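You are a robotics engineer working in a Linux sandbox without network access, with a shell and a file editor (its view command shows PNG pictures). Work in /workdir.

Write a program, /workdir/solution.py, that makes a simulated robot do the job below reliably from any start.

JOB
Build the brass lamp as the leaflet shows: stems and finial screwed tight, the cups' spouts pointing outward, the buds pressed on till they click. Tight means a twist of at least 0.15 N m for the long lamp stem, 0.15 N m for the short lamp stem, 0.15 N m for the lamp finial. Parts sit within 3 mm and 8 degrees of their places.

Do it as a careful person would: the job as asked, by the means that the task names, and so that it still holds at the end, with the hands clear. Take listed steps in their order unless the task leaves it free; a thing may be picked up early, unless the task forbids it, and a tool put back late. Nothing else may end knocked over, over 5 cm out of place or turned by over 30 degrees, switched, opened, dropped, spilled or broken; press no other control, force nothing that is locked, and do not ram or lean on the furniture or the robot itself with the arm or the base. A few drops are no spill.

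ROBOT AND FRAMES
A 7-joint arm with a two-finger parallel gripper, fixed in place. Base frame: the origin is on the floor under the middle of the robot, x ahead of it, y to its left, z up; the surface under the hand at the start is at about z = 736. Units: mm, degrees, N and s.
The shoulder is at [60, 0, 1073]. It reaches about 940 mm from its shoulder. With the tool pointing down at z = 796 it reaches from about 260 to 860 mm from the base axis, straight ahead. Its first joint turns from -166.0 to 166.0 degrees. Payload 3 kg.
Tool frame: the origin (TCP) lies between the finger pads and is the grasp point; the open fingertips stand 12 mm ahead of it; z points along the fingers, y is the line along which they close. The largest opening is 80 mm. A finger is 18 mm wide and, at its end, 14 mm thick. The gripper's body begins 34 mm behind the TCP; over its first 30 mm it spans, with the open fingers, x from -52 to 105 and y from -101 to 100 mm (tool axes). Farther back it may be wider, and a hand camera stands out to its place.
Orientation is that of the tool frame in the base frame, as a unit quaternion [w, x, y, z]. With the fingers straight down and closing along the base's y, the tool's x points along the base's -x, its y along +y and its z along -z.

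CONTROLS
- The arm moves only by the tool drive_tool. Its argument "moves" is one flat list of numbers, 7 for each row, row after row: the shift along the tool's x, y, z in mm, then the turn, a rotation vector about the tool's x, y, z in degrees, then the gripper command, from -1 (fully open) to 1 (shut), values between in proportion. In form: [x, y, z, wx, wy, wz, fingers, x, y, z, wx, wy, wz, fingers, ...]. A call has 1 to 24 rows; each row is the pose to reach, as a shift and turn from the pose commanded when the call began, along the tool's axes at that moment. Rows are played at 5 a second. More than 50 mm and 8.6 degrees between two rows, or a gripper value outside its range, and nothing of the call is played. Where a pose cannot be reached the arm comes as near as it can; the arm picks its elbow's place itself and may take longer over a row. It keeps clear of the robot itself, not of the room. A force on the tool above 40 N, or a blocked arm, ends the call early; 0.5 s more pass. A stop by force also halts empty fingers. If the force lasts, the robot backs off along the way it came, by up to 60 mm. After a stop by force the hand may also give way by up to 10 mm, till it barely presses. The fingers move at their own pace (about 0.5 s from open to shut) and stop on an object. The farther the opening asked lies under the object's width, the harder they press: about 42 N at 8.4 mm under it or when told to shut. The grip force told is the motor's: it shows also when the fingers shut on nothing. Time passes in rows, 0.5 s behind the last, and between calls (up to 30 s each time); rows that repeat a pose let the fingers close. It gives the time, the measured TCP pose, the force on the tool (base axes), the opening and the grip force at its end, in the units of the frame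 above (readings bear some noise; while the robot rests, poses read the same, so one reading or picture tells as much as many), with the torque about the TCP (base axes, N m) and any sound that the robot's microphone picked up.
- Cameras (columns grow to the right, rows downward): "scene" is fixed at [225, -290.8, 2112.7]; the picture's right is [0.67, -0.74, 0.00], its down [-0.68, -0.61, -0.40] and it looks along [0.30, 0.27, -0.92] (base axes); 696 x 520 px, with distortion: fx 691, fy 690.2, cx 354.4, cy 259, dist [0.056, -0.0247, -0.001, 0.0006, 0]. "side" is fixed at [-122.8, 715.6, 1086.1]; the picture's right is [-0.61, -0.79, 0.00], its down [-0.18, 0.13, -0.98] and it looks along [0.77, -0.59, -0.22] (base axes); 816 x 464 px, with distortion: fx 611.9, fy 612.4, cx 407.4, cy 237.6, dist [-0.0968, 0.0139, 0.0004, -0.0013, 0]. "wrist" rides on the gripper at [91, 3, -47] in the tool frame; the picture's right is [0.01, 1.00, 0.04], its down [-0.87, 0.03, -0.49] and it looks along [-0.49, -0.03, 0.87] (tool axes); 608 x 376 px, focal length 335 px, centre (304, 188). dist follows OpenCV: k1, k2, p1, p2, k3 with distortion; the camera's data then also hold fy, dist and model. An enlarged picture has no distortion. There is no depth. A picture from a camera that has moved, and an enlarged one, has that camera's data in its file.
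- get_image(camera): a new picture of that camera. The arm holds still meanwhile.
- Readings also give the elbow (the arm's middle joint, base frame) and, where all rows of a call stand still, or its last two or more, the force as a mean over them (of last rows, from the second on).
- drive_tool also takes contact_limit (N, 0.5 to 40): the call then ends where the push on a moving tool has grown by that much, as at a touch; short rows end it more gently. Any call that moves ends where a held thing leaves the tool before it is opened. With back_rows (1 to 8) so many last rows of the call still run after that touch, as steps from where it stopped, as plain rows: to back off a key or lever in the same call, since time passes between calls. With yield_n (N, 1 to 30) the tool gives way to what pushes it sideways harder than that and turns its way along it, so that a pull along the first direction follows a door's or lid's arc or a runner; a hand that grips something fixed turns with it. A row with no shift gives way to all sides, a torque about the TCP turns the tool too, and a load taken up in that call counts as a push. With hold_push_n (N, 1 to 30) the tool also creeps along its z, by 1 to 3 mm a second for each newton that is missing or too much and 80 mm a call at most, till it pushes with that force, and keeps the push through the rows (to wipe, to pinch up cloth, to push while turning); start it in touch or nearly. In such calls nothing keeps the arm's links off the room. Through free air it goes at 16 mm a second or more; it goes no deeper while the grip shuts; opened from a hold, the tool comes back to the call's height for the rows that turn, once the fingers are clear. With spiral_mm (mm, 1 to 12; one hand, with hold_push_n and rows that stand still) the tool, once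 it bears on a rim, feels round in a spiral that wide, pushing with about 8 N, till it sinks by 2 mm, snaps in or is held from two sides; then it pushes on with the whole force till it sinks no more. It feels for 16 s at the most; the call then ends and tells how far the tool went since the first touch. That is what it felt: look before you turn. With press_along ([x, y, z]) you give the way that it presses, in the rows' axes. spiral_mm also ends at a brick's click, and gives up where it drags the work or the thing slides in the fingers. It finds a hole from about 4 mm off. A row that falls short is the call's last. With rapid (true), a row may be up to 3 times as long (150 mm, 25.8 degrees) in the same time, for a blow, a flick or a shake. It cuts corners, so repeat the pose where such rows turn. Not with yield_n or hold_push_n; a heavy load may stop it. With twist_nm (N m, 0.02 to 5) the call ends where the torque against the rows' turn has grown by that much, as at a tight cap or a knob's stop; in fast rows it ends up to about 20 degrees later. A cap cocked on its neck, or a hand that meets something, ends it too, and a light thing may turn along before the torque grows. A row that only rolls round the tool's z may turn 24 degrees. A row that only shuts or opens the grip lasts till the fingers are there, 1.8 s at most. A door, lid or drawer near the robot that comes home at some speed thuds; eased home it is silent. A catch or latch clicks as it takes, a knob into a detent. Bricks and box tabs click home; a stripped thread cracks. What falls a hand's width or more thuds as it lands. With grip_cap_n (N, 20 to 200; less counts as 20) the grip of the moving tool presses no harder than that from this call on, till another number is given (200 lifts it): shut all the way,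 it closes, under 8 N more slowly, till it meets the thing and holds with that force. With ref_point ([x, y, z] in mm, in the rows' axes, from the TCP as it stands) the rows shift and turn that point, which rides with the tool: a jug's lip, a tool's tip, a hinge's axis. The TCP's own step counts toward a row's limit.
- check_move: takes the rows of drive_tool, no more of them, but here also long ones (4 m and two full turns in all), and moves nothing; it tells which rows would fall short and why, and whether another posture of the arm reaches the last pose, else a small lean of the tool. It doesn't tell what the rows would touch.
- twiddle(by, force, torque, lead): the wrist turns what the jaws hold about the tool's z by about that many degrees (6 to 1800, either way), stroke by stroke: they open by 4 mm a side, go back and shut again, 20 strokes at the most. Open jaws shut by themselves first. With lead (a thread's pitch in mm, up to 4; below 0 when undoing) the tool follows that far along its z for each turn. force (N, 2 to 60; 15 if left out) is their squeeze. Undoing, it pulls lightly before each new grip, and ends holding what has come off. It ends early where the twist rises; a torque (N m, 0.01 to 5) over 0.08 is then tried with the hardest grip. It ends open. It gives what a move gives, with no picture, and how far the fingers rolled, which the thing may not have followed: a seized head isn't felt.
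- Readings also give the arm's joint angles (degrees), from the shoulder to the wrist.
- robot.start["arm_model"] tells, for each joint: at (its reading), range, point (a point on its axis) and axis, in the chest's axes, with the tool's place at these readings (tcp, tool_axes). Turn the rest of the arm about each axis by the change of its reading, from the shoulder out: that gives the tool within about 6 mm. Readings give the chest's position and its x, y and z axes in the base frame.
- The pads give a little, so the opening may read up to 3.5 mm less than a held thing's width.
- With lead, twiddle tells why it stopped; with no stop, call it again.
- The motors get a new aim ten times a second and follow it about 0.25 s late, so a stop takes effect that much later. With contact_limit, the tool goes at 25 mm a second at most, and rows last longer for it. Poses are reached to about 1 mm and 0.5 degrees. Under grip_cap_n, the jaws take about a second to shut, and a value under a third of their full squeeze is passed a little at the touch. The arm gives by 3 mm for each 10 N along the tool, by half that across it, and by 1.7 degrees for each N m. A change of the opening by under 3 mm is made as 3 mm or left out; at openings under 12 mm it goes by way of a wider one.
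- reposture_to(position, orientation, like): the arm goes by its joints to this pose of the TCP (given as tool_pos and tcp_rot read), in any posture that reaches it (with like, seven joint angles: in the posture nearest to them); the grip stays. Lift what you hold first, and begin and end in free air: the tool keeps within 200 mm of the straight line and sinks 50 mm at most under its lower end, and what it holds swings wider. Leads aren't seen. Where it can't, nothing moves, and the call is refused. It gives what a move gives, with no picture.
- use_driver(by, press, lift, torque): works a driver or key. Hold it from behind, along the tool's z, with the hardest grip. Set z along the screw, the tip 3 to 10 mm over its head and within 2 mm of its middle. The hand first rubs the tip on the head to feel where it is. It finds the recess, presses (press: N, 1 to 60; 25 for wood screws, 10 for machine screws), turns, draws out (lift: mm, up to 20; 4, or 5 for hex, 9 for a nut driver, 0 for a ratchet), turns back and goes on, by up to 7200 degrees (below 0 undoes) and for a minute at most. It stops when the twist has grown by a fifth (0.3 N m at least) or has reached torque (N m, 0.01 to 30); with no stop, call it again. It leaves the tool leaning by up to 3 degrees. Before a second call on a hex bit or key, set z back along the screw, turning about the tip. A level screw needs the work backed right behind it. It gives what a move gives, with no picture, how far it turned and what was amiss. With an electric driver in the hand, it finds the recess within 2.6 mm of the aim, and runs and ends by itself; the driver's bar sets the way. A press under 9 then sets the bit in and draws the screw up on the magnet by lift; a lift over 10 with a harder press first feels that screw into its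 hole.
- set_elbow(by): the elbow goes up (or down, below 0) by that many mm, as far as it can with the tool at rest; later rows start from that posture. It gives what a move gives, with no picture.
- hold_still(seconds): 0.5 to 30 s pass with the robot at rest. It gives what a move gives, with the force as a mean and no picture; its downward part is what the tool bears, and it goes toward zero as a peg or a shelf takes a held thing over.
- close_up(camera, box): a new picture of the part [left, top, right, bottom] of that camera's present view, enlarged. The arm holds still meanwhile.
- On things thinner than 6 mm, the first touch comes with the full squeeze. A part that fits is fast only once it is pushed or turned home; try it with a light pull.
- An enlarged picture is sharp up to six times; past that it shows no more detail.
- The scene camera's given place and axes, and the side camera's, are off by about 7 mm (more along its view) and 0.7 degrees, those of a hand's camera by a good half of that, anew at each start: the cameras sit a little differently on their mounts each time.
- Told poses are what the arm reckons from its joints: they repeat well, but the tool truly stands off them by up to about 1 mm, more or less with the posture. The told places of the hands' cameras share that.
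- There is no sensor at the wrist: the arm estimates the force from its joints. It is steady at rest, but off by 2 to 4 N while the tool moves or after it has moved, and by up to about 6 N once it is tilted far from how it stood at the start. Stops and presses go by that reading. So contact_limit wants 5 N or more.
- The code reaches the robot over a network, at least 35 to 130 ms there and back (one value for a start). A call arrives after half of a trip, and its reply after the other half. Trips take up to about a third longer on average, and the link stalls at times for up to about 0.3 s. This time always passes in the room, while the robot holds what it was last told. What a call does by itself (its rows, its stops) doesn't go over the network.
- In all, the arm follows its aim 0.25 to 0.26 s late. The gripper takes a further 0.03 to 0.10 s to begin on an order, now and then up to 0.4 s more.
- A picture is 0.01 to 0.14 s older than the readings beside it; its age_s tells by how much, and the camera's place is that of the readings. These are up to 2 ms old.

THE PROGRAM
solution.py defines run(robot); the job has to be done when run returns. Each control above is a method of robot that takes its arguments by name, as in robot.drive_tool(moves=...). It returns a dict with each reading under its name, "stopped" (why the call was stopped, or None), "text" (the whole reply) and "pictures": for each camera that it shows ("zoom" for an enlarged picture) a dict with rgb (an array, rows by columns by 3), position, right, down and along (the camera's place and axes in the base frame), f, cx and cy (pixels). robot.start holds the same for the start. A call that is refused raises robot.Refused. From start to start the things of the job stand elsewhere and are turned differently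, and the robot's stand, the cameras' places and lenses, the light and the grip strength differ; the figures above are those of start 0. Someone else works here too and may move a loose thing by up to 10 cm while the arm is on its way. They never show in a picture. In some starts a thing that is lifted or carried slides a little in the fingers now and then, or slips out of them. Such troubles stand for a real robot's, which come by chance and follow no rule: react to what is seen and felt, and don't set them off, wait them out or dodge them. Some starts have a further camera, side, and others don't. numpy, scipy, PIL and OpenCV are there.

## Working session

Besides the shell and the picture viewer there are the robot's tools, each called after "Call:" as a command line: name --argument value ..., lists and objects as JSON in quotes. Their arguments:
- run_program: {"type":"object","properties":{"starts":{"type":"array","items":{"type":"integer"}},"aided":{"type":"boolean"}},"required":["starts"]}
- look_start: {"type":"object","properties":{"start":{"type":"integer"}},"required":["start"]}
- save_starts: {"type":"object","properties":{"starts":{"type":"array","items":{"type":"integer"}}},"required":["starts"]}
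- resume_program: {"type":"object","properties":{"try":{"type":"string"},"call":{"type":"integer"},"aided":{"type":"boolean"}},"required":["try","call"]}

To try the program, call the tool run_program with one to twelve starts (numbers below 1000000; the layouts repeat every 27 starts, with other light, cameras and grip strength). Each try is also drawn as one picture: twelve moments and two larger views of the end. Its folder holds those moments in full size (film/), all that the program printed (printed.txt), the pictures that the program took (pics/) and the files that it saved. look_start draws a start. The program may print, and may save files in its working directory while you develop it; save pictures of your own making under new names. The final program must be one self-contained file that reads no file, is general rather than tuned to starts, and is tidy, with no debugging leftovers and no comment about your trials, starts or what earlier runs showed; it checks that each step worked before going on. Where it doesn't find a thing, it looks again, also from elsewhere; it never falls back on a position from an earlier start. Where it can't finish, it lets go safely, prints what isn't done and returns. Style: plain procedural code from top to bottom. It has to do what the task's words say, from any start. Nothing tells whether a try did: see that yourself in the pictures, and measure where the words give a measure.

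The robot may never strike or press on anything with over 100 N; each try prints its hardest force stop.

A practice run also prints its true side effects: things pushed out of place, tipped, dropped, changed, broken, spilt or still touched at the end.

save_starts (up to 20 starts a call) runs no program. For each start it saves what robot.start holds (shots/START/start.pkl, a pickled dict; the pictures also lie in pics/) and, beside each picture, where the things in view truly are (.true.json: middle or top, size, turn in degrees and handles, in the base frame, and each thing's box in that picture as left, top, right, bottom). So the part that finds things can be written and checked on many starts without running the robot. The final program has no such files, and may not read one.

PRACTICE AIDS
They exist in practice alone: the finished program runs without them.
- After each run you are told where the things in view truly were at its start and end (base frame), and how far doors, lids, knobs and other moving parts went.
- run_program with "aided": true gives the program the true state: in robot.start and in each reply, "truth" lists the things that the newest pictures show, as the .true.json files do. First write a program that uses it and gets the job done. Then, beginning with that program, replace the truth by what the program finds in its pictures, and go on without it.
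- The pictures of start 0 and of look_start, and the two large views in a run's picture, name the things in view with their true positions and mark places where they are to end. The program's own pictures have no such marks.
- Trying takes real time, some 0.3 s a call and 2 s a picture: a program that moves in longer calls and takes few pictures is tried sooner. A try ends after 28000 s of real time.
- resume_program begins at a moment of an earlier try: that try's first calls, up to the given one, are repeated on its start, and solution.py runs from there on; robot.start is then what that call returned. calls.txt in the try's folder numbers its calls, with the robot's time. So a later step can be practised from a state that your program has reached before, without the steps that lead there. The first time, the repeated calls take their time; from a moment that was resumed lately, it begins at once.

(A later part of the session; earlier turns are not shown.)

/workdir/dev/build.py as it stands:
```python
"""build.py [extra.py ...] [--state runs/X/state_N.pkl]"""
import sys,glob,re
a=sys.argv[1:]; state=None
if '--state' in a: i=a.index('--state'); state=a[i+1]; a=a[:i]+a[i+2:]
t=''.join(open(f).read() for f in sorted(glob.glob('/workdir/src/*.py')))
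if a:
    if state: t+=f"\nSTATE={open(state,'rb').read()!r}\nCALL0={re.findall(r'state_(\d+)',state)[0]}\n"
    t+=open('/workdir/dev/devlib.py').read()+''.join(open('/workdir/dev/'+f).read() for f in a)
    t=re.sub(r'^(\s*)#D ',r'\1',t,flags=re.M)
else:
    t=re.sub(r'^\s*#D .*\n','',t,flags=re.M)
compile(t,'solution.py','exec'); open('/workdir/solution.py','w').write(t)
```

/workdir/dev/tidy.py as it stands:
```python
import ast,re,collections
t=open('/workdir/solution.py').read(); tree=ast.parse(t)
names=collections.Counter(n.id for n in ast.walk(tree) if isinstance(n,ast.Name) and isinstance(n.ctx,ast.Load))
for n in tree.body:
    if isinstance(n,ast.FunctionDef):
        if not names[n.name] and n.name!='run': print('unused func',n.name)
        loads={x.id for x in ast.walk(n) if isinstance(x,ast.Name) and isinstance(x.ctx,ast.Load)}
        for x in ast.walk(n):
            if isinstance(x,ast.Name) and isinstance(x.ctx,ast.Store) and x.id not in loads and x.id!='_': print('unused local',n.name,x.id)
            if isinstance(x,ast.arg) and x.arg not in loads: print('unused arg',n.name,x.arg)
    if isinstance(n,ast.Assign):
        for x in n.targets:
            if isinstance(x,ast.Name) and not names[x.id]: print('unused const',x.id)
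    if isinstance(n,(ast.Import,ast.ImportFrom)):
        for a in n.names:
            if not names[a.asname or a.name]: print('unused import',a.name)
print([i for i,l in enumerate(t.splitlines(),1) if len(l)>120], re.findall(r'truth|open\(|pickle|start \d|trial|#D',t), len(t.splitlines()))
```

```bash
cd /workdir && python3 dev/build.py && python3 dev/tidy.py && cp solution.py dev/final_v5.py && wc solution.py && diff dev/final_v4.py solution.py
```

```text
[] [] 1989
 1989 11602 89370 solution.py
1221,1227c1221,1235
<     """Grasps across a cup that leans, stands on edge or lies upside down, for a turn of the hand to right it."""
<     centre, grasps = cup["p"] + 10.6 * cup["R"][:, 2], []
<     for yaw, lean, depth in product(range(0, 360, 12), (0, 20, -20, 32, -32, -28, 43, 48), (11, 8, 5, 2.5, 1.5, 0.5)):
<         p, R = grip_pose(centre - depth * UP, np.eye(3), yaw, lean)
<         spoutward, _, askew = np.abs(R[:, 1] @ cup["R"])
<         if spoutward < 0.7 and askew < min(0.5, depth / 20):
<             stands = standing_stances(moved(cup, -R.T @ p, R.T))
---
>     """Grasps across a cup that leans, stands on edge or lies upside down, for a turn of the hand to right it.
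> 
>     The hand rolls to bring the pads square to the rim, as a cup that is pinched askew flips up between them.
>     Upside down, the spout lies low enough for the shallowest grasp to pass over it.
>     """
>     centre, tilt, grasps = cup["p"] + 10.6 * cup["R"][:, 2], tilt_of(cup["R"]), []
>     rolls = [roll for roll in range(-18, 19, 6) if abs(roll) < abs(wrap(tilt, 180)) + 3]
>     for yaw, roll, depth in product(range(0, 360, 12), rolls, (11, 8, 5, 2.5, 1.5, 0.5, -0.5)):
>         frame = turn("ZX", [yaw, roll])
>         spoutward, _, askew = np.abs(frame[:, 1] @ cup["R"])
>         if askew > min(0.4, (depth + 2.5) / 20) or (spoutward > 0.7 and (depth > 0 or tilt < 150)):
>             continue
>         for lean in (0, 20, -20, 32, -32, -28, 43, 48):
>             p, R = grip_pose(centre - depth * frame[:, 2], frame, 0, lean)
>             stands = standing_stances(moved(cup, -R.T @ p, R.T)) if askew < min(0.25, depth / 20) else []
1229c1237,1238
<                            "cost": (2 * stands[0][1] if stands else 200) + 100 * askew + 100 / depth})
---
>                            "cost": (2 * stands[0][1] if stands else 200 + abs(lean) / 2)
>                            + 300 * askew + 120 / (depth + 1) + abs(roll) / 2})
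1234,1235c1243,1244
< def slanting_pinch(kind, yaw):
<     """Where pads that are turned by `yaw` from square meet a lying part most nearly face to face.
---
> def slanting_pinches(kind, yaw):
>     """Where pads that are turned by `yaw` from square meet a lying part nearly face to face: best, and to either side.
1237c1246
<     Gives that point (x along the part), the room that the part needs there, and how far off the pads' middles it bears.
---
>     Gives each point (x along the part), the room that the part needs there, and how far off the pads' middles it bears.
1248,1249c1257,1259
<     flaw, shift, middle, width = min(pinches)
<     return turn("z", yaw) @ [balance + shift, middle, 0], np.ceil(width), flaw
---
>     fair = [pinch for pinch in pinches if pinch[0] < 6]
>     return [(turn("z", yaw) @ [balance + shift, middle, 0], np.ceil(width), flaw)
>             for flaw, shift, middle, width in {min(pinches), *fair[:1], *fair[-1:]} if flaw < 8 and width < 65]
1267,1269c1277,1278
<         point, width, flaw = slanting_pinch(kind, yaw)
<         if width < 66 and flaw < 8:
<             frame = turn("ZX", [heading(axis) + yaw, roll])
---
>         frame = turn("ZX", [heading(axis) + yaw, roll])
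>         for point, width, flaw in slanting_pinches(kind, yaw):
1530,1531c1539,1540
<     if S["opening"] < 8:
<         raise RuntimeError(f"the fingers missed the {part['kind']}")
---
>     if S["opening"] < UPRIGHT_GRIPS[part["kind"]][1] - 6.5:
>         raise RuntimeError(f"the fingers got no proper hold of the {part['kind']}")
1747,1748c1756,1758
<             note(S["robot"].twiddle(by=20, force=60, torque=0.35, lead=LEAD))
<             return True
---
>             reply = note(S["robot"].twiddle(by=20, force=60, torque=0.35, lead=LEAD))
>             if "force" not in (reply["stopped"] or ""):
>                 return True
1809a1820,1822
>     set_jaws(width - 8)
>     if abs(S["opening"] - width) > 5:
>         return False
1811c1824
<     return abs(S["opening"] - width) < 5
---
>     return True
```

Call:
run_program --starts '[232,233,234,235,236,237,238,239,240,241,246,252]'

```text
start 232: the program ran to its end; ended at 1830 s after 993 calls; force stops 0; side effects: none; picture: runs/042_start232/film.png
truly, at the start (base frame, mm): lamp foot middle [609.0, 83.0, 775.0], turned 97.0 degrees; round drip dish middle [769.0, -98.0, 758.0], turned 93.0 degrees; five-armed lamp branch middle [674.0, 427.0, 765.0], turned -137.0 degrees; five-lipped oil bowl middle [827.0, -282.0, 758.0], turned -144.0 degrees; spouted oil cup middle [393.0, -157.0, 749.0], turned -150.0 degrees; spouted oil cup middle [628.0, -343.0, 749.0], turned -82.0 degrees; spouted oil cup middle [609.0, -257.0, 757.0], turned -168.0 degrees; spouted oil cup middle [577.0, -186.0, 757.0], turned -177.0 degrees; spouted oil cup middle [445.0, -275.0, 749.0], turned -51.0 degrees; long lamp stem middle [440.0, 231.0, 758.0], turned 24.0 degrees; short lamp stem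 middle [625.0, 297.0, 786.0], turned 3.0 degrees; lamp finial middle [702.0, 228.0, 756.0], turned 39.0 degrees; lamp bud middle [595.0, -39.0, 758.0], turned -76.0 degrees; lamp bud middle [711.0, -283.0, 758.0], turned -137.0 degrees; lamp bud middle [539.0, -57.0, 758.0], turned -171.0 degrees; lamp bud middle [662.0, -219.0, 758.0], turned 16.0 degrees
truly, at the end (base frame, mm): lamp foot middle [607.0, 82.0, 775.0], turned 85.0 degrees; round drip dish middle [606.0, 82.0, 790.0], turned 121.0 degrees; five-armed lamp branch middle [602.0, 77.0, 872.0], turned 137.0 degrees; five-lipped oil bowl middle [607.0, 83.0, 930.0], turned 137.0 degrees; spouted oil cup middle [616.0, 159.0, 875.0], turned 83.0 degrees; spouted oil cup middle [537.0, 115.0, 875.0], turned 155.0 degrees; spouted oil cup middle [645.0, 15.0, 875.0], turned -60.0 degrees; spouted oil cup middle [555.0, 26.0, 875.0], turned -132.0 degrees; spouted oil cup middle [683.0, 98.0, 875.0], turned 12.0 degrees; long lamp stem middle [607.0, 82.0, 843.0], turned -49.0 degrees; short lamp stem middle [607.0, 82.0, 913.0], turned -117.0 degrees; lamp finial middle [607.0, 82.0, 966.0], turned -105.0 degrees; lamp bud middle [541.0, 112.0, 890.0], turned 138.0 degrees; lamp bud middle [558.0, 29.0, 890.0], turned -148.0 degrees; lamp bud middle [677.0, 96.0, 890.0], turned -3.0 degrees; lamp bud middle [615.0, 154.0, 890.0], turned 119.0 degrees
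Trying again: the long stem left the fingers
Trying again: the bud left the fingers
The lamp is built.

start 233: the program ran to its end; ended at 1600 s after 807 calls; force stops 0; side effects: none; picture: runs/042_start233/film.png
truly, at the start (base frame, mm): lamp foot middle [541.0, 21.0, 778.0], turned 97.0 degrees; round drip dish middle [770.0, -170.0, 760.0], turned 100.0 degrees; five-armed lamp branch middle [597.0, 372.0, 767.0], turned -179.0 degrees; five-lipped oil bowl middle [784.0, -370.0, 761.0], turned -96.0 degrees; spouted oil cup middle [471.0, -245.0, 752.0], turned 89.0 degrees; spouted oil cup middle [625.0, -390.0, 760.0], turned -83.0 degrees; spouted oil cup middle [430.0, -343.0, 752.0], turned 134.0 degrees; spouted oil cup middle [590.0, -214.0, 760.0], turned -148.0 degrees; spouted oil cup middle [614.0, -462.0, 752.0], turned 146.0 degrees; long lamp stem middle [429.0, 143.0, 760.0], turned 113.0 degrees; short lamp stem middle [601.0, 190.0, 789.0], turned -1.0 degrees; lamp finial middle [763.0, -19.0, 758.0], turned 117.0 degrees; lamp bud middle [676.0, -355.0, 760.0], turned 171.0 degrees; lamp bud middle [664.0, -266.0, 760.0], turned -90.0 degrees; lamp bud middle [774.0, -297.0, 760.0], turned -50.0 degrees; lamp bud middle [717.0, -300.0, 763.0], turned 100.0 degrees
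truly, at the end (base frame, mm): lamp foot middle [538.0, 23.0, 778.0], turned 96.0 degrees; round drip dish middle [538.0, 24.0, 792.0], turned 137.0 degrees; five-armed lamp branch middle [532.0, 27.0, 874.0], turned 57.0 degrees; five-lipped oil bowl middle [537.0, 23.0, 933.0], turned -159.0 degrees; spouted oil cup middle [615.0, 27.0, 878.0], turned 2.0 degrees; spouted oil cup middle [474.0, 65.0, 878.0], turned 146.0 degrees; spouted oil cup middle [559.0, 97.0, 878.0], turned 75.0 degrees; spouted oil cup middle [565.0, -49.0, 878.0], turned -69.0 degrees; spouted oil cup middle [478.0, -25.0, 878.0], turned -141.0 degrees; long lamp stem middle [538.0, 23.0, 845.0], turned 168.0 degrees; short lamp stem middle [538.0, 23.0, 916.0], turned -119.0 degrees; lamp finial middle [538.0, 23.0, 968.0], turned 66.0 degrees; lamp bud middle [557.0, 93.0, 892.0], turned 111.0 degrees; lamp bud middle [482.0, -22.0, 892.0], turned -154.0 degrees; lamp bud middle [564.0, -44.0, 892.0], turned 90.0 degrees; lamp bud middle [478.0, 63.0, 892.0], turned -13.0 degrees
Trying again: the fingers got no proper hold of the cup
The lamp is built.

start 234: the program ran to its end; ended at 1735 s after 907 calls; force stops 0; side effects: none; picture: runs/042_start234/film.png
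truly, at the start (base frame, mm): lamp foot middle [585.0, 42.0, 770.0], turned -168.0 degrees; round drip dish middle [727.0, -142.0, 752.0], turned 90.0 degrees; five-armed lamp branch middle [640.0, 440.0, 760.0], turned 53.0 degrees; five-lipped oil bowl middle [766.0, -303.0, 753.0], turned -38.0 degrees; spouted oil cup middle [514.0, -148.0, 752.0], turned 77.0 degrees; spouted oil cup middle [561.0, -237.0, 752.0], turned 156.0 degrees; spouted oil cup middle [500.0, -249.0, 752.0], turned 135.0 degrees; spouted oil cup middle [389.0, -114.0, 744.0], turned 132.0 degrees; spouted oil cup middle [583.0, -399.0, 744.0], turned -125.0 degrees; long lamp stem middle [458.0, 278.0, 752.0], turned -94.0 degrees; short lamp stem middle [616.0, 264.0, 757.0], turned 46.0 degrees; lamp finial middle [744.0, 209.0, 758.0], turned -71.0 degrees; lamp bud middle [574.0, -112.0, 752.0], turned 60.0 degrees; lamp bud middle [658.0, -318.0, 752.0], turned 2.0 degrees; lamp bud middle [491.0, -50.0, 744.0], turned 103.0 degrees; lamp bud middle [651.0, -261.0, 755.0], turned 90.0 degrees
truly, at the end (base frame, mm): lamp foot middle [583.0, 41.0, 770.0], turned -171.0 degrees; round drip dish middle [582.0, 41.0, 784.0], turned 114.0 degrees; five-armed lamp branch middle [584.0, 47.0, 867.0], turned -11.0 degrees; five-lipped oil bowl middle [582.0, 40.0, 925.0], turned -155.0 degrees; spouted oil cup middle [659.0, 50.0, 870.0], turned 7.0 degrees; spouted oil cup middle [527.0, -12.0, 870.0], turned -137.0 degrees; spouted oil cup middle [616.0, -29.0, 870.0], turned -65.0 degrees; spouted oil cup middle [597.0, 116.0, 870.0], turned 79.0 degrees; spouted oil cup middle [515.0, 77.0, 870.0], turned 151.0 degrees; long lamp stem middle [583.0, 41.0, 837.0], turned -22.0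 degrees; short lamp stem middle [583.0, 41.0, 908.0], turned 154.0 degrees; lamp finial middle [583.0, 41.0, 960.0], turned 164.0 degrees; lamp bud middle [654.0, 49.0, 884.0], turned -155.0 degrees; lamp bud middle [530.0, -9.0, 884.0], turned -135.0 degrees; lamp bud middle [596.0, 111.0, 884.0], turned -8.0 degrees; lamp bud middle [520.0, 75.0, 884.0], turned 88.0 degrees
Trying again: the fingers got no proper hold of the bud
The lamp is built.

start 235: the program ran to its end; ended at 1761 s after 904 calls; force stops 0; side effects: none; picture: runs/042_start235/film.png
truly, at the start (base frame, mm): lamp foot middle [531.0, 319.0, 774.0], turned -120.0 degrees; round drip dish middle [785.0, 234.0, 757.0], turned 123.0 degrees; five-armed lamp branch middle [466.0, 703.0, 764.0], turned 39.0 degrees; five-lipped oil bowl middle [926.0, 91.0, 757.0], turned 38.0 degrees; spouted oil cup middle [608.0, 125.0, 756.0], turned -50.0 degrees; spouted oil cup middle [662.0, 52.0, 756.0], turned 78.0 degrees; spouted oil cup middle [674.0, -60.0, 752.0], turned 162.0 degrees; spouted oil cup middle [639.0, 191.0, 756.0], turned 103.0 degrees; spouted oil cup middle [755.0, -11.0, 756.0], turned 152.0 degrees; long lamp stem middle [367.0, 343.0, 756.0], turned -80.0 degrees; short lamp stem middle [485.0, 504.0, 785.0], turned 86.0 degrees; lamp finial middle [607.0, 576.0, 763.0], turned -115.0 degrees; lamp bud middle [591.0, 186.0, 756.0], turned -2.0 degrees; lamp bud middle [751.0, 81.0, 756.0], turned -146.0 degrees; lamp bud middle [857.0, 63.0, 756.0], turned -176.0 degrees; lamp bud middle [663.0, 255.0, 748.0], turned 128.0 degrees
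truly, at the end (base frame, mm): lamp foot middle [530.0, 315.0, 774.0], turned -127.0 degrees; round drip dish middle [530.0, 315.0, 789.0], turned 84.0 degrees; five-armed lamp branch middle [535.0, 311.0, 871.0], turned -124.0 degrees; five-lipped oil bowl middle [529.0, 315.0, 929.0], turned -127.0 degrees; spouted oil cup middle [452.0, 313.0, 874.0], turned -178.0 degrees; spouted oil cup middle [507.0, 241.0, 874.0], turned -108.0 degrees; spouted oil cup middle [504.0, 387.0, 874.0], turned 110.0 degrees; spouted oil cup middle [591.0, 362.0, 874.0], turned 37.0 degrees; spouted oil cup middle [593.0, 271.0, 874.0], turned -35.0 degrees; long lamp stem middle [530.0, 315.0, 842.0], turned 10.0 degrees; short lamp stem middle [530.0, 315.0, 912.0], turned -26.0 degrees; lamp finial middle [530.0, 315.0, 965.0], turned 94.0 degrees; lamp bud middle [509.0, 246.0, 889.0], turned 61.0 degrees; lamp bud middle [457.0, 313.0, 889.0], turned 166.0 degrees; lamp bud middle [505.0, 383.0, 889.0], turned -48.0 degrees; lamp bud middle [586.0, 359.0, 889.0], turned -38.0 degrees
Trying again: the fingers got no proper hold of the cup
The lamp is built.

start 236: the program ran to its end; ended at 1780 s after 959 calls; force stops 0; side effects: none; picture: runs/042_start236/film.png
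truly, at the start (base frame, mm): lamp foot middle [527.0, 431.0, 780.0], turned 131.0 degrees; round drip dish middle [731.0, 354.0, 762.0], turned 127.0 degrees; five-armed lamp branch middle [350.0, 768.0, 770.0], turned -49.0 degrees; five-lipped oil bowl middle [877.0, 263.0, 762.0], turned -145.0 degrees; spouted oil cup middle [540.0, 222.0, 762.0], turned -128.0 degrees; spouted oil cup middle [608.0, 2.0, 754.0], turned -47.0 degrees; spouted oil cup middle [705.0, 14.0, 754.0], turned 165.0 degrees; spouted oil cup middle [624.0, 246.0, 762.0], turned 40.0 degrees; spouted oil cup middle [701.0, 193.0, 762.0], turned 116.0 degrees; long lamp stem middle [313.0, 511.0, 770.0], turned -168.0 degrees; short lamp stem middle [382.0, 558.0, 791.0], turned 13.0 degrees; lamp finial middle [662.0, 529.0, 760.0], turned -56.0 degrees; lamp bud middle [652.0, 334.0, 765.0], turned 127.0 degrees; lamp bud middle [518.0, 321.0, 754.0], turned -141.0 degrees; lamp bud middle [774.0, 158.0, 762.0], turned -109.0 degrees; lamp bud middle [599.0, 341.0, 762.0], turned -154.0 degrees
truly, at the end (base frame, mm): lamp foot middle [532.0, 431.0, 780.0], turned 124.0 degrees; round drip dish middle [532.0, 432.0, 794.0], turned 158.0 degrees; five-armed lamp branch middle [525.0, 431.0, 877.0], turned 93.0 degrees; five-lipped oil bowl middle [531.0, 432.0, 935.0], turned 93.0 degrees; spouted oil cup middle [596.0, 390.0, 880.0], turned -31.0 degrees; spouted oil cup middle [454.0, 429.0, 880.0], turned -177.0 degrees; spouted oil cup middle [511.0, 358.0, 880.0], turned -105.0 degrees; spouted oil cup middle [505.0, 504.0, 880.0], turned 110.0 degrees; spouted oil cup middle [592.0, 480.0, 880.0], turned 39.0 degrees; long lamp stem middle [532.0, 431.0, 847.0], turned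 -116.0 degrees; short lamp stem middle [532.0, 431.0, 918.0], turned -99.0 degrees; lamp finial middle [532.0, 431.0, 970.0], turned -76.0 degrees; lamp bud middle [460.0, 429.0, 895.0], turned 4.0 degrees; lamp bud middle [592.0, 392.0, 895.0], turned 100.0 degrees; lamp bud middle [588.0, 477.0, 895.0], turned 15.0 degrees; lamp bud middle [512.0, 362.0, 895.0], turned -97.0 degrees
Trying again: the long stem left the fingers
The lamp is built.

start 237: the program ran to its end; ended at 1627 s after 821 calls; force stops 0; side effects: none; picture: runs/042_start237/film.png
truly, at the start (base frame, mm): lamp foot middle [509.0, -248.0, 782.0], turned 74.0 degrees; round drip dish middle [580.0, -524.0, 765.0], turned 60.0 degrees; five-armed lamp branch middle [790.0, -4.0, 772.0], turned -167.0 degrees; five-lipped oil bowl middle [512.0, -642.0, 765.0], turned 60.0 degrees; spouted oil cup middle [362.0, -484.0, 764.0], turned -54.0 degrees; spouted oil cup middle [232.0, -413.0, 756.0], turned -84.0 degrees; spouted oil cup middle [219.0, -544.0, 756.0], turned 106.0 degrees; spouted oil cup middle [459.0, -437.0, 764.0], turned 120.0 degrees; spouted oil cup middle [345.0, -685.0, 756.0], turned 162.0 degrees; long lamp stem middle [544.0, -53.0, 764.0], turned -139.0 degrees; short lamp stem middle [644.0, -135.0, 793.0], turned -169.0 degrees; lamp finial middle [709.0, -354.0, 763.0], turned 2.0 degrees; lamp bud middle [426.0, -540.0, 765.0], turned 3.0 degrees; lamp bud middle [506.0, -502.0, 768.0], turned 60.0 degrees; lamp bud middle [481.0, -545.0, 768.0], turned 60.0 degrees; lamp bud middle [542.0, -733.0, 760.0], turned -30.0 degrees
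truly, at the end (base frame, mm): lamp foot middle [508.0, -249.0, 782.0], turned 42.0 degrees; round drip dish middle [509.0, -249.0, 797.0], turned 69.0 degrees; five-armed lamp branch middle [502.0, -250.0, 879.0], turned 97.0 degrees; five-lipped oil bowl middle [509.0, -250.0, 937.0], turned -46.0 degrees; spouted oil cup middle [577.0, -285.0, 882.0], turned -28.0 degrees; spouted oil cup middle [495.0, -325.0, 882.0], turned -100.0 degrees; spouted oil cup middle [433.0, -259.0, 882.0], turned -173.0 degrees; spouted oil cup middle [565.0, -196.0, 882.0], turned 43.0 degrees; spouted oil cup middle [476.0, -179.0, 882.0], turned 116.0 degrees; long lamp stem middle [508.0, -249.0, 850.0], turned 169.0 degrees; short lamp stem middle [508.0, -249.0, 920.0], turned 72.0 degrees; lamp finial middle [508.0, -249.0, 972.0], turned 41.0 degrees; lamp bud middle [561.0, -200.0, 897.0], turned -140.0 degrees; lamp bud middle [438.0, -258.0, 897.0], turned 159.0 degrees; lamp bud middle [478.0, -184.0, 897.0], turned -59.0 degrees; lamp bud middle [496.0, -320.0, 897.0], turned -74.0 degrees
Trying again: the long stem left the fingers
The lamp is built.

start 238: the program ran to its end; ended at 1788 s after 954 calls; force stops 0; side effects: none; picture: runs/042_start238/film.png
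truly, at the start (base frame, mm): lamp foot middle [598.0, 397.0, 775.0], turned 124.0 degrees; round drip dish middle [788.0, 299.0, 757.0], turned 122.0 degrees; five-armed lamp branch middle [463.0, 690.0, 764.0], turned -51.0 degrees; five-lipped oil bowl middle [890.0, 143.0, 758.0], turned 31.0 degrees; spouted oil cup middle [522.0, 147.0, 749.0], turned -85.0 degrees; spouted oil cup middle [700.0, 78.0, 757.0], turned -160.0 degrees; spouted oil cup middle [784.0, -6.0, 749.0], turned 52.0 degrees; spouted oil cup middle [668.0, 181.0, 757.0], turned -127.0 degrees; spouted oil cup middle [636.0, -22.0, 749.0], turned 154.0 degrees; long lamp stem middle [513.0, 468.0, 756.0], turned -67.0 degrees; short lamp stem middle [507.0, 539.0, 786.0], turned 7.0 degrees; lamp finial middle [683.0, 505.0, 755.0], turned 68.0 degrees; lamp bud middle [601.0, 204.0, 757.0], turned 146.0 degrees; lamp bud middle [628.0, 276.0, 757.0], turned -95.0 degrees; lamp bud middle [761.0, 201.0, 760.0], turned 122.0 degrees; lamp bud middle [771.0, 102.0, 757.0], turned -108.0 degrees
truly, at the end (base frame, mm): lamp foot middle [595.0, 394.0, 775.0], turned 124.0 degrees; round drip dish middle [595.0, 394.0, 789.0], turned 152.0 degrees; five-armed lamp branch middle [601.0, 390.0, 871.0], turned -123.0 degrees; five-lipped oil bowl middle [594.0, 394.0, 930.0], turned -122.0 degrees; spouted oil cup middle [655.0, 443.0, 875.0], turned 39.0 degrees; spouted oil cup middle [575.0, 320.0, 875.0], turned -105.0 degrees; spouted oil cup middle [567.0, 466.0, 875.0], turned 111.0 degrees; spouted oil cup middle [518.0, 390.0, 875.0], turned -176.0 degrees; spouted oil cup middle [660.0, 352.0, 875.0], turned -33.0 degrees; long lamp stem middle [595.0, 394.0, 842.0], turned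 -113.0 degrees; short lamp stem middle [595.0, 394.0, 913.0], turned -123.0 degrees; lamp finial middle [595.0, 394.0, 965.0], turned -68.0 degrees; lamp bud middle [576.0, 324.0, 889.0], turned -94.0 degrees; lamp bud middle [656.0, 355.0, 889.0], turned -44.0 degrees; lamp bud middle [523.0, 390.0, 889.0], turned 15.0 degrees; lamp bud middle [570.0, 461.0, 889.0], turned 110.0 degrees
Trying again: the bud left the fingers
The lamp is built.

start 239: the program ran to its end; ended at 1572 s after 805 calls; force stops 0; side effects: none; picture: runs/042_start239/film.png
truly, at the start (base frame, mm): lamp foot middle [496.0, 443.0, 777.0], turned 153.0 degrees; round drip dish middle [741.0, 342.0, 760.0], turned 130.0 degrees; five-armed lamp branch middle [334.0, 713.0, 767.0], turned -21.0 degrees; five-lipped oil bowl middle [852.0, 223.0, 760.0], turned -76.0 degrees; spouted oil cup middle [553.0, 230.0, 759.0], turned 24.0 degrees; spouted oil cup middle [561.0, 91.0, 751.0], turned 160.0 degrees; spouted oil cup middle [673.0, 95.0, 759.0], turned -4.0 degrees; spouted oil cup middle [639.0, 170.0, 759.0], turned -41.0 degrees; spouted oil cup middle [757.0, 101.0, 759.0], turned -50.0 degrees; long lamp stem middle [305.0, 503.0, 767.0], turned -137.0 degrees; short lamp stem middle [379.0, 528.0, 788.0], turned -128.0 degrees; lamp finial middle [531.0, 614.0, 766.0], turned -11.0 degrees; lamp bud middle [663.0, 317.0, 763.0], turned 130.0 degrees; lamp bud middle [653.0, 247.0, 760.0], turned 39.0 degrees; lamp bud middle [751.0, 172.0, 760.0], turned -145.0 degrees; lamp bud middle [760.0, 203.0, 763.0], turned 130.0 degrees
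truly, at the end (base frame, mm): lamp foot middle [494.0, 439.0, 777.0], turned 150.0 degrees; round drip dish middle [494.0, 440.0, 792.0], turned 95.0 degrees; five-armed lamp branch middle [500.0, 436.0, 874.0], turned -115.0 degrees; five-lipped oil bowl middle [494.0, 439.0, 932.0], turned 172.0 degrees; spouted oil cup middle [457.0, 507.0, 877.0], turned 119.0 degrees; spouted oil cup middle [485.0, 362.0, 877.0], turned -97.0 degrees; spouted oil cup middle [547.0, 496.0, 877.0], turned 48.0 degrees; spouted oil cup middle [564.0, 407.0, 877.0], turned -25.0 degrees; spouted oil cup middle [418.0, 424.0, 877.0], turned -168.0 degrees; long lamp stem middle [494.0, 439.0, 845.0], turned 72.0 degrees; short lamp stem middle [494.0, 439.0, 915.0], turned 129.0 degrees; lamp finial middle [494.0, 439.0, 968.0], turned -53.0 degrees; lamp bud middle [424.0, 425.0, 892.0], turned 14.0 degrees; lamp bud middle [459.0, 502.0, 892.0], turned -32.0 degrees; lamp bud middle [543.0, 492.0, 892.0], turned 28.0 degrees; lamp bud middle [486.0, 368.0, 892.0], turned 168.0 degrees
Trying again: the long stem isn't where it was
Trying again: the fingers got no proper hold of the cup
The lamp is built.

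start 240: the program ran to its end; ended at 1861 s after 957 calls; force stops 0; side effects: none; picture: runs/042_start240/film.png
truly, at the start (base frame, mm): lamp foot middle [609.0, -12.0, 770.0], turned -180.0 degrees; round drip dish middle [719.0, -227.0, 753.0], turned 81.0 degrees; five-armed lamp branch middle [719.0, 327.0, 760.0], turned 83.0 degrees; five-lipped oil bowl middle [727.0, -438.0, 753.0], turned -145.0 degrees; spouted oil cup middle [556.0, -236.0, 752.0], turned 129.0 degrees; spouted oil cup middle [360.0, -388.0, 744.0], turned 5.0 degrees; spouted oil cup middle [349.0, -235.0, 744.0], turned 142.0 degrees; spouted oil cup middle [452.0, -230.0, 744.0], turned -46.0 degrees; spouted oil cup middle [442.0, -442.0, 744.0], turned -78.0 degrees; long lamp stem middle [560.0, 119.0, 760.0], turned -110.0 degrees; short lamp stem middle [659.0, 157.0, 758.0], turned 93.0 degrees; lamp finial middle [767.0, 159.0, 759.0], turned 54.0 degrees; lamp bud middle [588.0, -182.0, 753.0], turned 176.0 degrees; lamp bud middle [562.0, -135.0, 753.0], turned 38.0 degrees; lamp bud middle [497.0, -154.0, 753.0], turned 159.0 degrees; lamp bud middle [571.0, -378.0, 753.0], turned -55.0 degrees
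truly, at the end (base frame, mm): lamp foot middle [599.0, -25.0, 770.0], turned 37.0 degrees; round drip dish middle [599.0, -25.0, 785.0], turned -32.0 degrees; five-armed lamp branch middle [602.0, -19.0, 867.0], turned -15.0 degrees; five-lipped oil bowl middle [599.0, -25.0, 925.0], turned 127.0 degrees; spouted oil cup middle [540.0, -74.0, 870.0], turned -141.0 degrees; spouted oil cup middle [619.0, 50.0, 870.0], turned 74.0 degrees; spouted oil cup middle [628.0, -97.0, 870.0], turned -69.0 degrees; spouted oil cup middle [677.0, -21.0, 870.0], turned 4.0 degrees; spouted oil cup middle [535.0, 17.0, 870.0], turned 147.0 degrees; long lamp stem middle [599.0, -25.0, 838.0], turned 87.0 degrees; short lamp stem middle [599.0, -25.0, 908.0], turned 61.0 degrees; lamp finial middle [599.0, -25.0, 961.0], turned -114.0 degrees; lamp bud middle [539.0, 14.0, 885.0], turned 134.0 degrees; lamp bud middle [626.0, -92.0, 885.0], turned -46.0 degrees; lamp bud middle [544.0, -71.0, 885.0], turned -33.0 degrees; lamp bud middle [672.0, -21.0, 885.0], turned -12.0 degrees
Trying again: the long stem isn't where it was
The lamp is built.

start 241: the program ran to its end; ended at 1719 s after 918 calls; force stops 0; side effects: none; picture: runs/042_start241/film.png
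truly, at the start (base frame, mm): lamp foot middle [625.0, 82.0, 778.0], turned 105.0 degrees; round drip dish middle [780.0, -77.0, 761.0], turned 99.0 degrees; five-armed lamp branch middle [579.0, 417.0, 768.0], turned 53.0 degrees; five-lipped oil bowl middle [869.0, -272.0, 760.0], turned 15.0 degrees; spouted oil cup middle [593.0, -133.0, 760.0], turned 172.0 degrees; spouted oil cup middle [531.0, -352.0, 752.0], turned 135.0 degrees; spouted oil cup middle [671.0, -241.0, 760.0], turned 6.0 degrees; spouted oil cup middle [632.0, -75.0, 760.0], turned 5.0 degrees; spouted oil cup middle [622.0, -357.0, 752.0], turned 42.0 degrees; long lamp stem middle [632.0, 204.0, 760.0], turned -21.0 degrees; short lamp stem middle [588.0, 284.0, 766.0], turned 112.0 degrees; lamp finial middle [789.0, 116.0, 759.0], turned -146.0 degrees; lamp bud middle [701.0, -57.0, 764.0], turned 99.0 degrees; lamp bud middle [709.0, -106.0, 764.0], turned 99.0 degrees; lamp bud middle [721.0, -223.0, 761.0], turned -132.0 degrees; lamp bud middle [731.0, -289.0, 761.0], turned -154.0 degrees
truly, at the end (base frame, mm): lamp foot middle [625.0, 81.0, 778.0], turned 99.0 degrees; round drip dish middle [625.0, 81.0, 793.0], turned 100.0 degrees; five-armed lamp branch middle [626.0, 88.0, 875.0], turned -8.0 degrees; five-lipped oil bowl middle [624.0, 80.0, 933.0], turned -153.0 degrees; spouted oil cup middle [556.0, 115.0, 878.0], turned 154.0 degrees; spouted oil cup middle [571.0, 25.0, 878.0], turned -134.0 degrees; spouted oil cup middle [636.0, 157.0, 878.0], turned 82.0 degrees; spouted oil cup middle [661.0, 12.0, 878.0], turned -62.0 degrees; spouted oil cup middle [701.0, 94.0, 878.0], turned 10.0 degrees; long lamp stem middle [625.0, 81.0, 846.0], turned -54.0 degrees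; short lamp stem middle [625.0, 81.0, 916.0], turned -121.0 degrees; lamp finial middle [625.0, 81.0, 969.0], turned 78.0 degrees; lamp bud middle [575.0, 29.0, 893.0], turned 167.0 degrees; lamp bud middle [560.0, 113.0, 893.0], turned -20.0 degrees; lamp bud middle [696.0, 93.0, 893.0], turned 171.0 degrees; lamp bud middle [635.0, 152.0, 893.0], turned -105.0 degrees
The lamp is built.

start 246: the program ran to its end; ended at 1543 s after 753 calls; force stops 0; side effects: none; picture: runs/042_start246/film.png
truly, at the start (base frame, mm): lamp foot middle [418.0, 464.0, 773.0], turned 33.0 degrees; round drip dish middle [683.0, 507.0, 756.0], turned 142.0 degrees; five-armed lamp branch middle [157.0, 785.0, 763.0], turned 165.0 degrees; five-lipped oil bowl middle [790.0, 424.0, 756.0], turned 142.0 degrees; spouted oil cup middle [579.0, 315.0, 755.0], turned -145.0 degrees; spouted oil cup middle [802.0, 239.0, 747.0], turned 39.0 degrees; spouted oil cup middle [538.0, 222.0, 747.0], turned 106.0 degrees; spouted oil cup middle [584.0, 390.0, 755.0], turned -122.0 degrees; spouted oil cup middle [706.0, 129.0, 747.0], turned -55.0 degrees; long lamp stem middle [373.0, 566.0, 755.0], turned -27.0 degrees; short lamp stem middle [254.0, 677.0, 761.0], turned 54.0 degrees; lamp finial middle [351.0, 731.0, 762.0], turned 133.0 degrees; lamp bud middle [612.0, 468.0, 759.0], turned 142.0 degrees; lamp bud middle [651.0, 437.0, 759.0], turned 142.0 degrees; lamp bud middle [691.0, 406.0, 759.0], turned 142.0 degrees; lamp bud middle [803.0, 289.0, 748.0], turned -59.0 degrees
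truly, at the end (base frame, mm): lamp foot middle [417.0, 462.0, 773.0], turned 25.0 degrees; round drip dish middle [418.0, 463.0, 788.0], turned 37.0 degrees; five-armed lamp branch middle [411.0, 460.0, 870.0], turned 109.0 degrees; five-lipped oil bowl middle [418.0, 462.0, 928.0], turned 37.0 degrees; spouted oil cup middle [418.0, 385.0, 873.0], turned -89.0 degrees; spouted oil cup middle [462.0, 525.0, 873.0], turned 54.0 degrees; spouted oil cup middle [371.0, 524.0, 873.0], turned 127.0 degrees; spouted oil cup middle [491.0, 439.0, 873.0], turned -17.0 degrees; spouted oil cup middle [344.0, 438.0, 873.0], turned -161.0 degrees; long lamp stem middle [417.0, 462.0, 841.0], turned -60.0 degrees; short lamp stem middle [417.0, 462.0, 911.0], turned -65.0 degrees; lamp finial middle [417.0, 462.0, 964.0], turned -62.0 degrees; lamp bud middle [349.0, 439.0, 888.0], turned 32.0 degrees; lamp bud middle [419.0, 390.0, 888.0], turned -155.0 degrees; lamp bud middle [486.0, 441.0, 888.0], turned -139.0 degrees; lamp bud middle [374.0, 520.0, 888.0], turned -88.0 degrees
The lamp is built.

start 252: the program ran to its end; ended at 1701 s after 899 calls; force stops 0; side effects: none; picture: runs/042_start252/film.png
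truly, at the start (base frame, mm): lamp foot middle [494.0, 315.0, 782.0], turned -90.0 degrees; round drip dish middle [765.0, 297.0, 764.0], turned 126.0 degrees; five-armed lamp branch middle [413.0, 693.0, 772.0], turned -98.0 degrees; five-lipped oil bowl middle [917.0, 161.0, 765.0], turned 167.0 degrees; spouted oil cup middle [655.0, 159.0, 764.0], turned 118.0 degrees; spouted oil cup middle [712.0, 62.0, 764.0], turned -144.0 degrees; spouted oil cup middle [695.0, -19.0, 761.0], turned -6.0 degrees; spouted oil cup middle [558.0, 173.0, 764.0], turned 86.0 degrees; spouted oil cup middle [782.0, 4.0, 756.0], turned -4.0 degrees; long lamp stem middle [438.0, 440.0, 764.0], turned 94.0 degrees; short lamp stem middle [427.0, 541.0, 769.0], turned -19.0 degrees; lamp finial middle [574.0, 645.0, 770.0], turned 171.0 degrees; lamp bud middle [633.0, 260.0, 764.0], turned 153.0 degrees; lamp bud middle [837.0, 133.0, 764.0], turned 94.0 degrees; lamp bud middle [744.0, 197.0, 767.0], turned 126.0 degrees; lamp bud middle [781.0, 115.0, 764.0], turned 133.0 degrees
truly, at the end (base frame, mm): lamp foot middle [493.0, 314.0, 782.0], turned -95.0 degrees; round drip dish middle [493.0, 315.0, 796.0], turned 134.0 degrees; five-armed lamp branch middle [491.0, 307.0, 879.0], turned 165.0 degrees; five-lipped oil bowl middle [494.0, 315.0, 937.0], turned 23.0 degrees; spouted oil cup middle [472.0, 239.0, 882.0], turned -105.0 degrees; spouted oil cup middle [416.0, 311.0, 882.0], turned -177.0 degrees; spouted oil cup middle [554.0, 363.0, 882.0], turned 39.0 degrees; spouted oil cup middle [466.0, 386.0, 882.0], turned 110.0 degrees; spouted oil cup middle [558.0, 272.0, 882.0], turned -33.0 degrees; long lamp stem middle [493.0, 314.0, 849.0], turned -167.0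 degrees; short lamp stem middle [493.0, 314.0, 920.0], turned -84.0 degrees; lamp finial middle [493.0, 314.0, 972.0], turned -75.0 degrees; lamp bud middle [468.0, 381.0, 896.0], turned 126.0 degrees; lamp bud middle [474.0, 245.0, 896.0], turned 94.0 degrees; lamp bud middle [421.0, 311.0, 896.0], turned 7.0 degrees; lamp bud middle [553.0, 274.0, 896.0], turned -50.0 degrees
The lamp is built.
```

```bash
cd /workdir && cmp solution.py dev/final_v5.py && ls runs/042_start240 && ls runs/042_start240/film | head -20 && sed -n 1,8p runs/042_start240/calls.txt | cut -c1-300 && for r in runs/042_start*; do echo $r $(grep -c -i click $r/calls.txt) $(grep -c -i thud $r/calls.txt) $(grep -c -i crack $r/calls.txt); done
```

```text
calls.txt
film
film.png
pics
printed.txt
solution.py
00_0s.png
01_38s.png
02_89s.png
03_144s.png
04_227s.png
05_327s.png
06_630s.png
07_927s.png
08_1143s.png
09_1336s.png
10_1642s.png
11_1861s.png
1 2.5 s drive_tool
2 3.7 s set_elbow
3 4.4 s drive_tool
4 4.5 s get_image
5 6.3 s drive_tool
6 6.3 s get_image
7 8.1 s drive_tool
8 8.2 s get_image
runs/042_start232 0 0 0
runs/042_start233 0 0 0
runs/042_start234 0 0 0
runs/042_start235 0 0 0
runs/042_start236 0 0 0
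runs/042_start237 0 0 0
runs/042_start238 0 0 0
runs/042_start239 0 0 0
runs/042_start240 0 0 0
runs/042_start241 0 0 0
runs/042_start246 0 0 0
runs/042_start252 0 0 0
```

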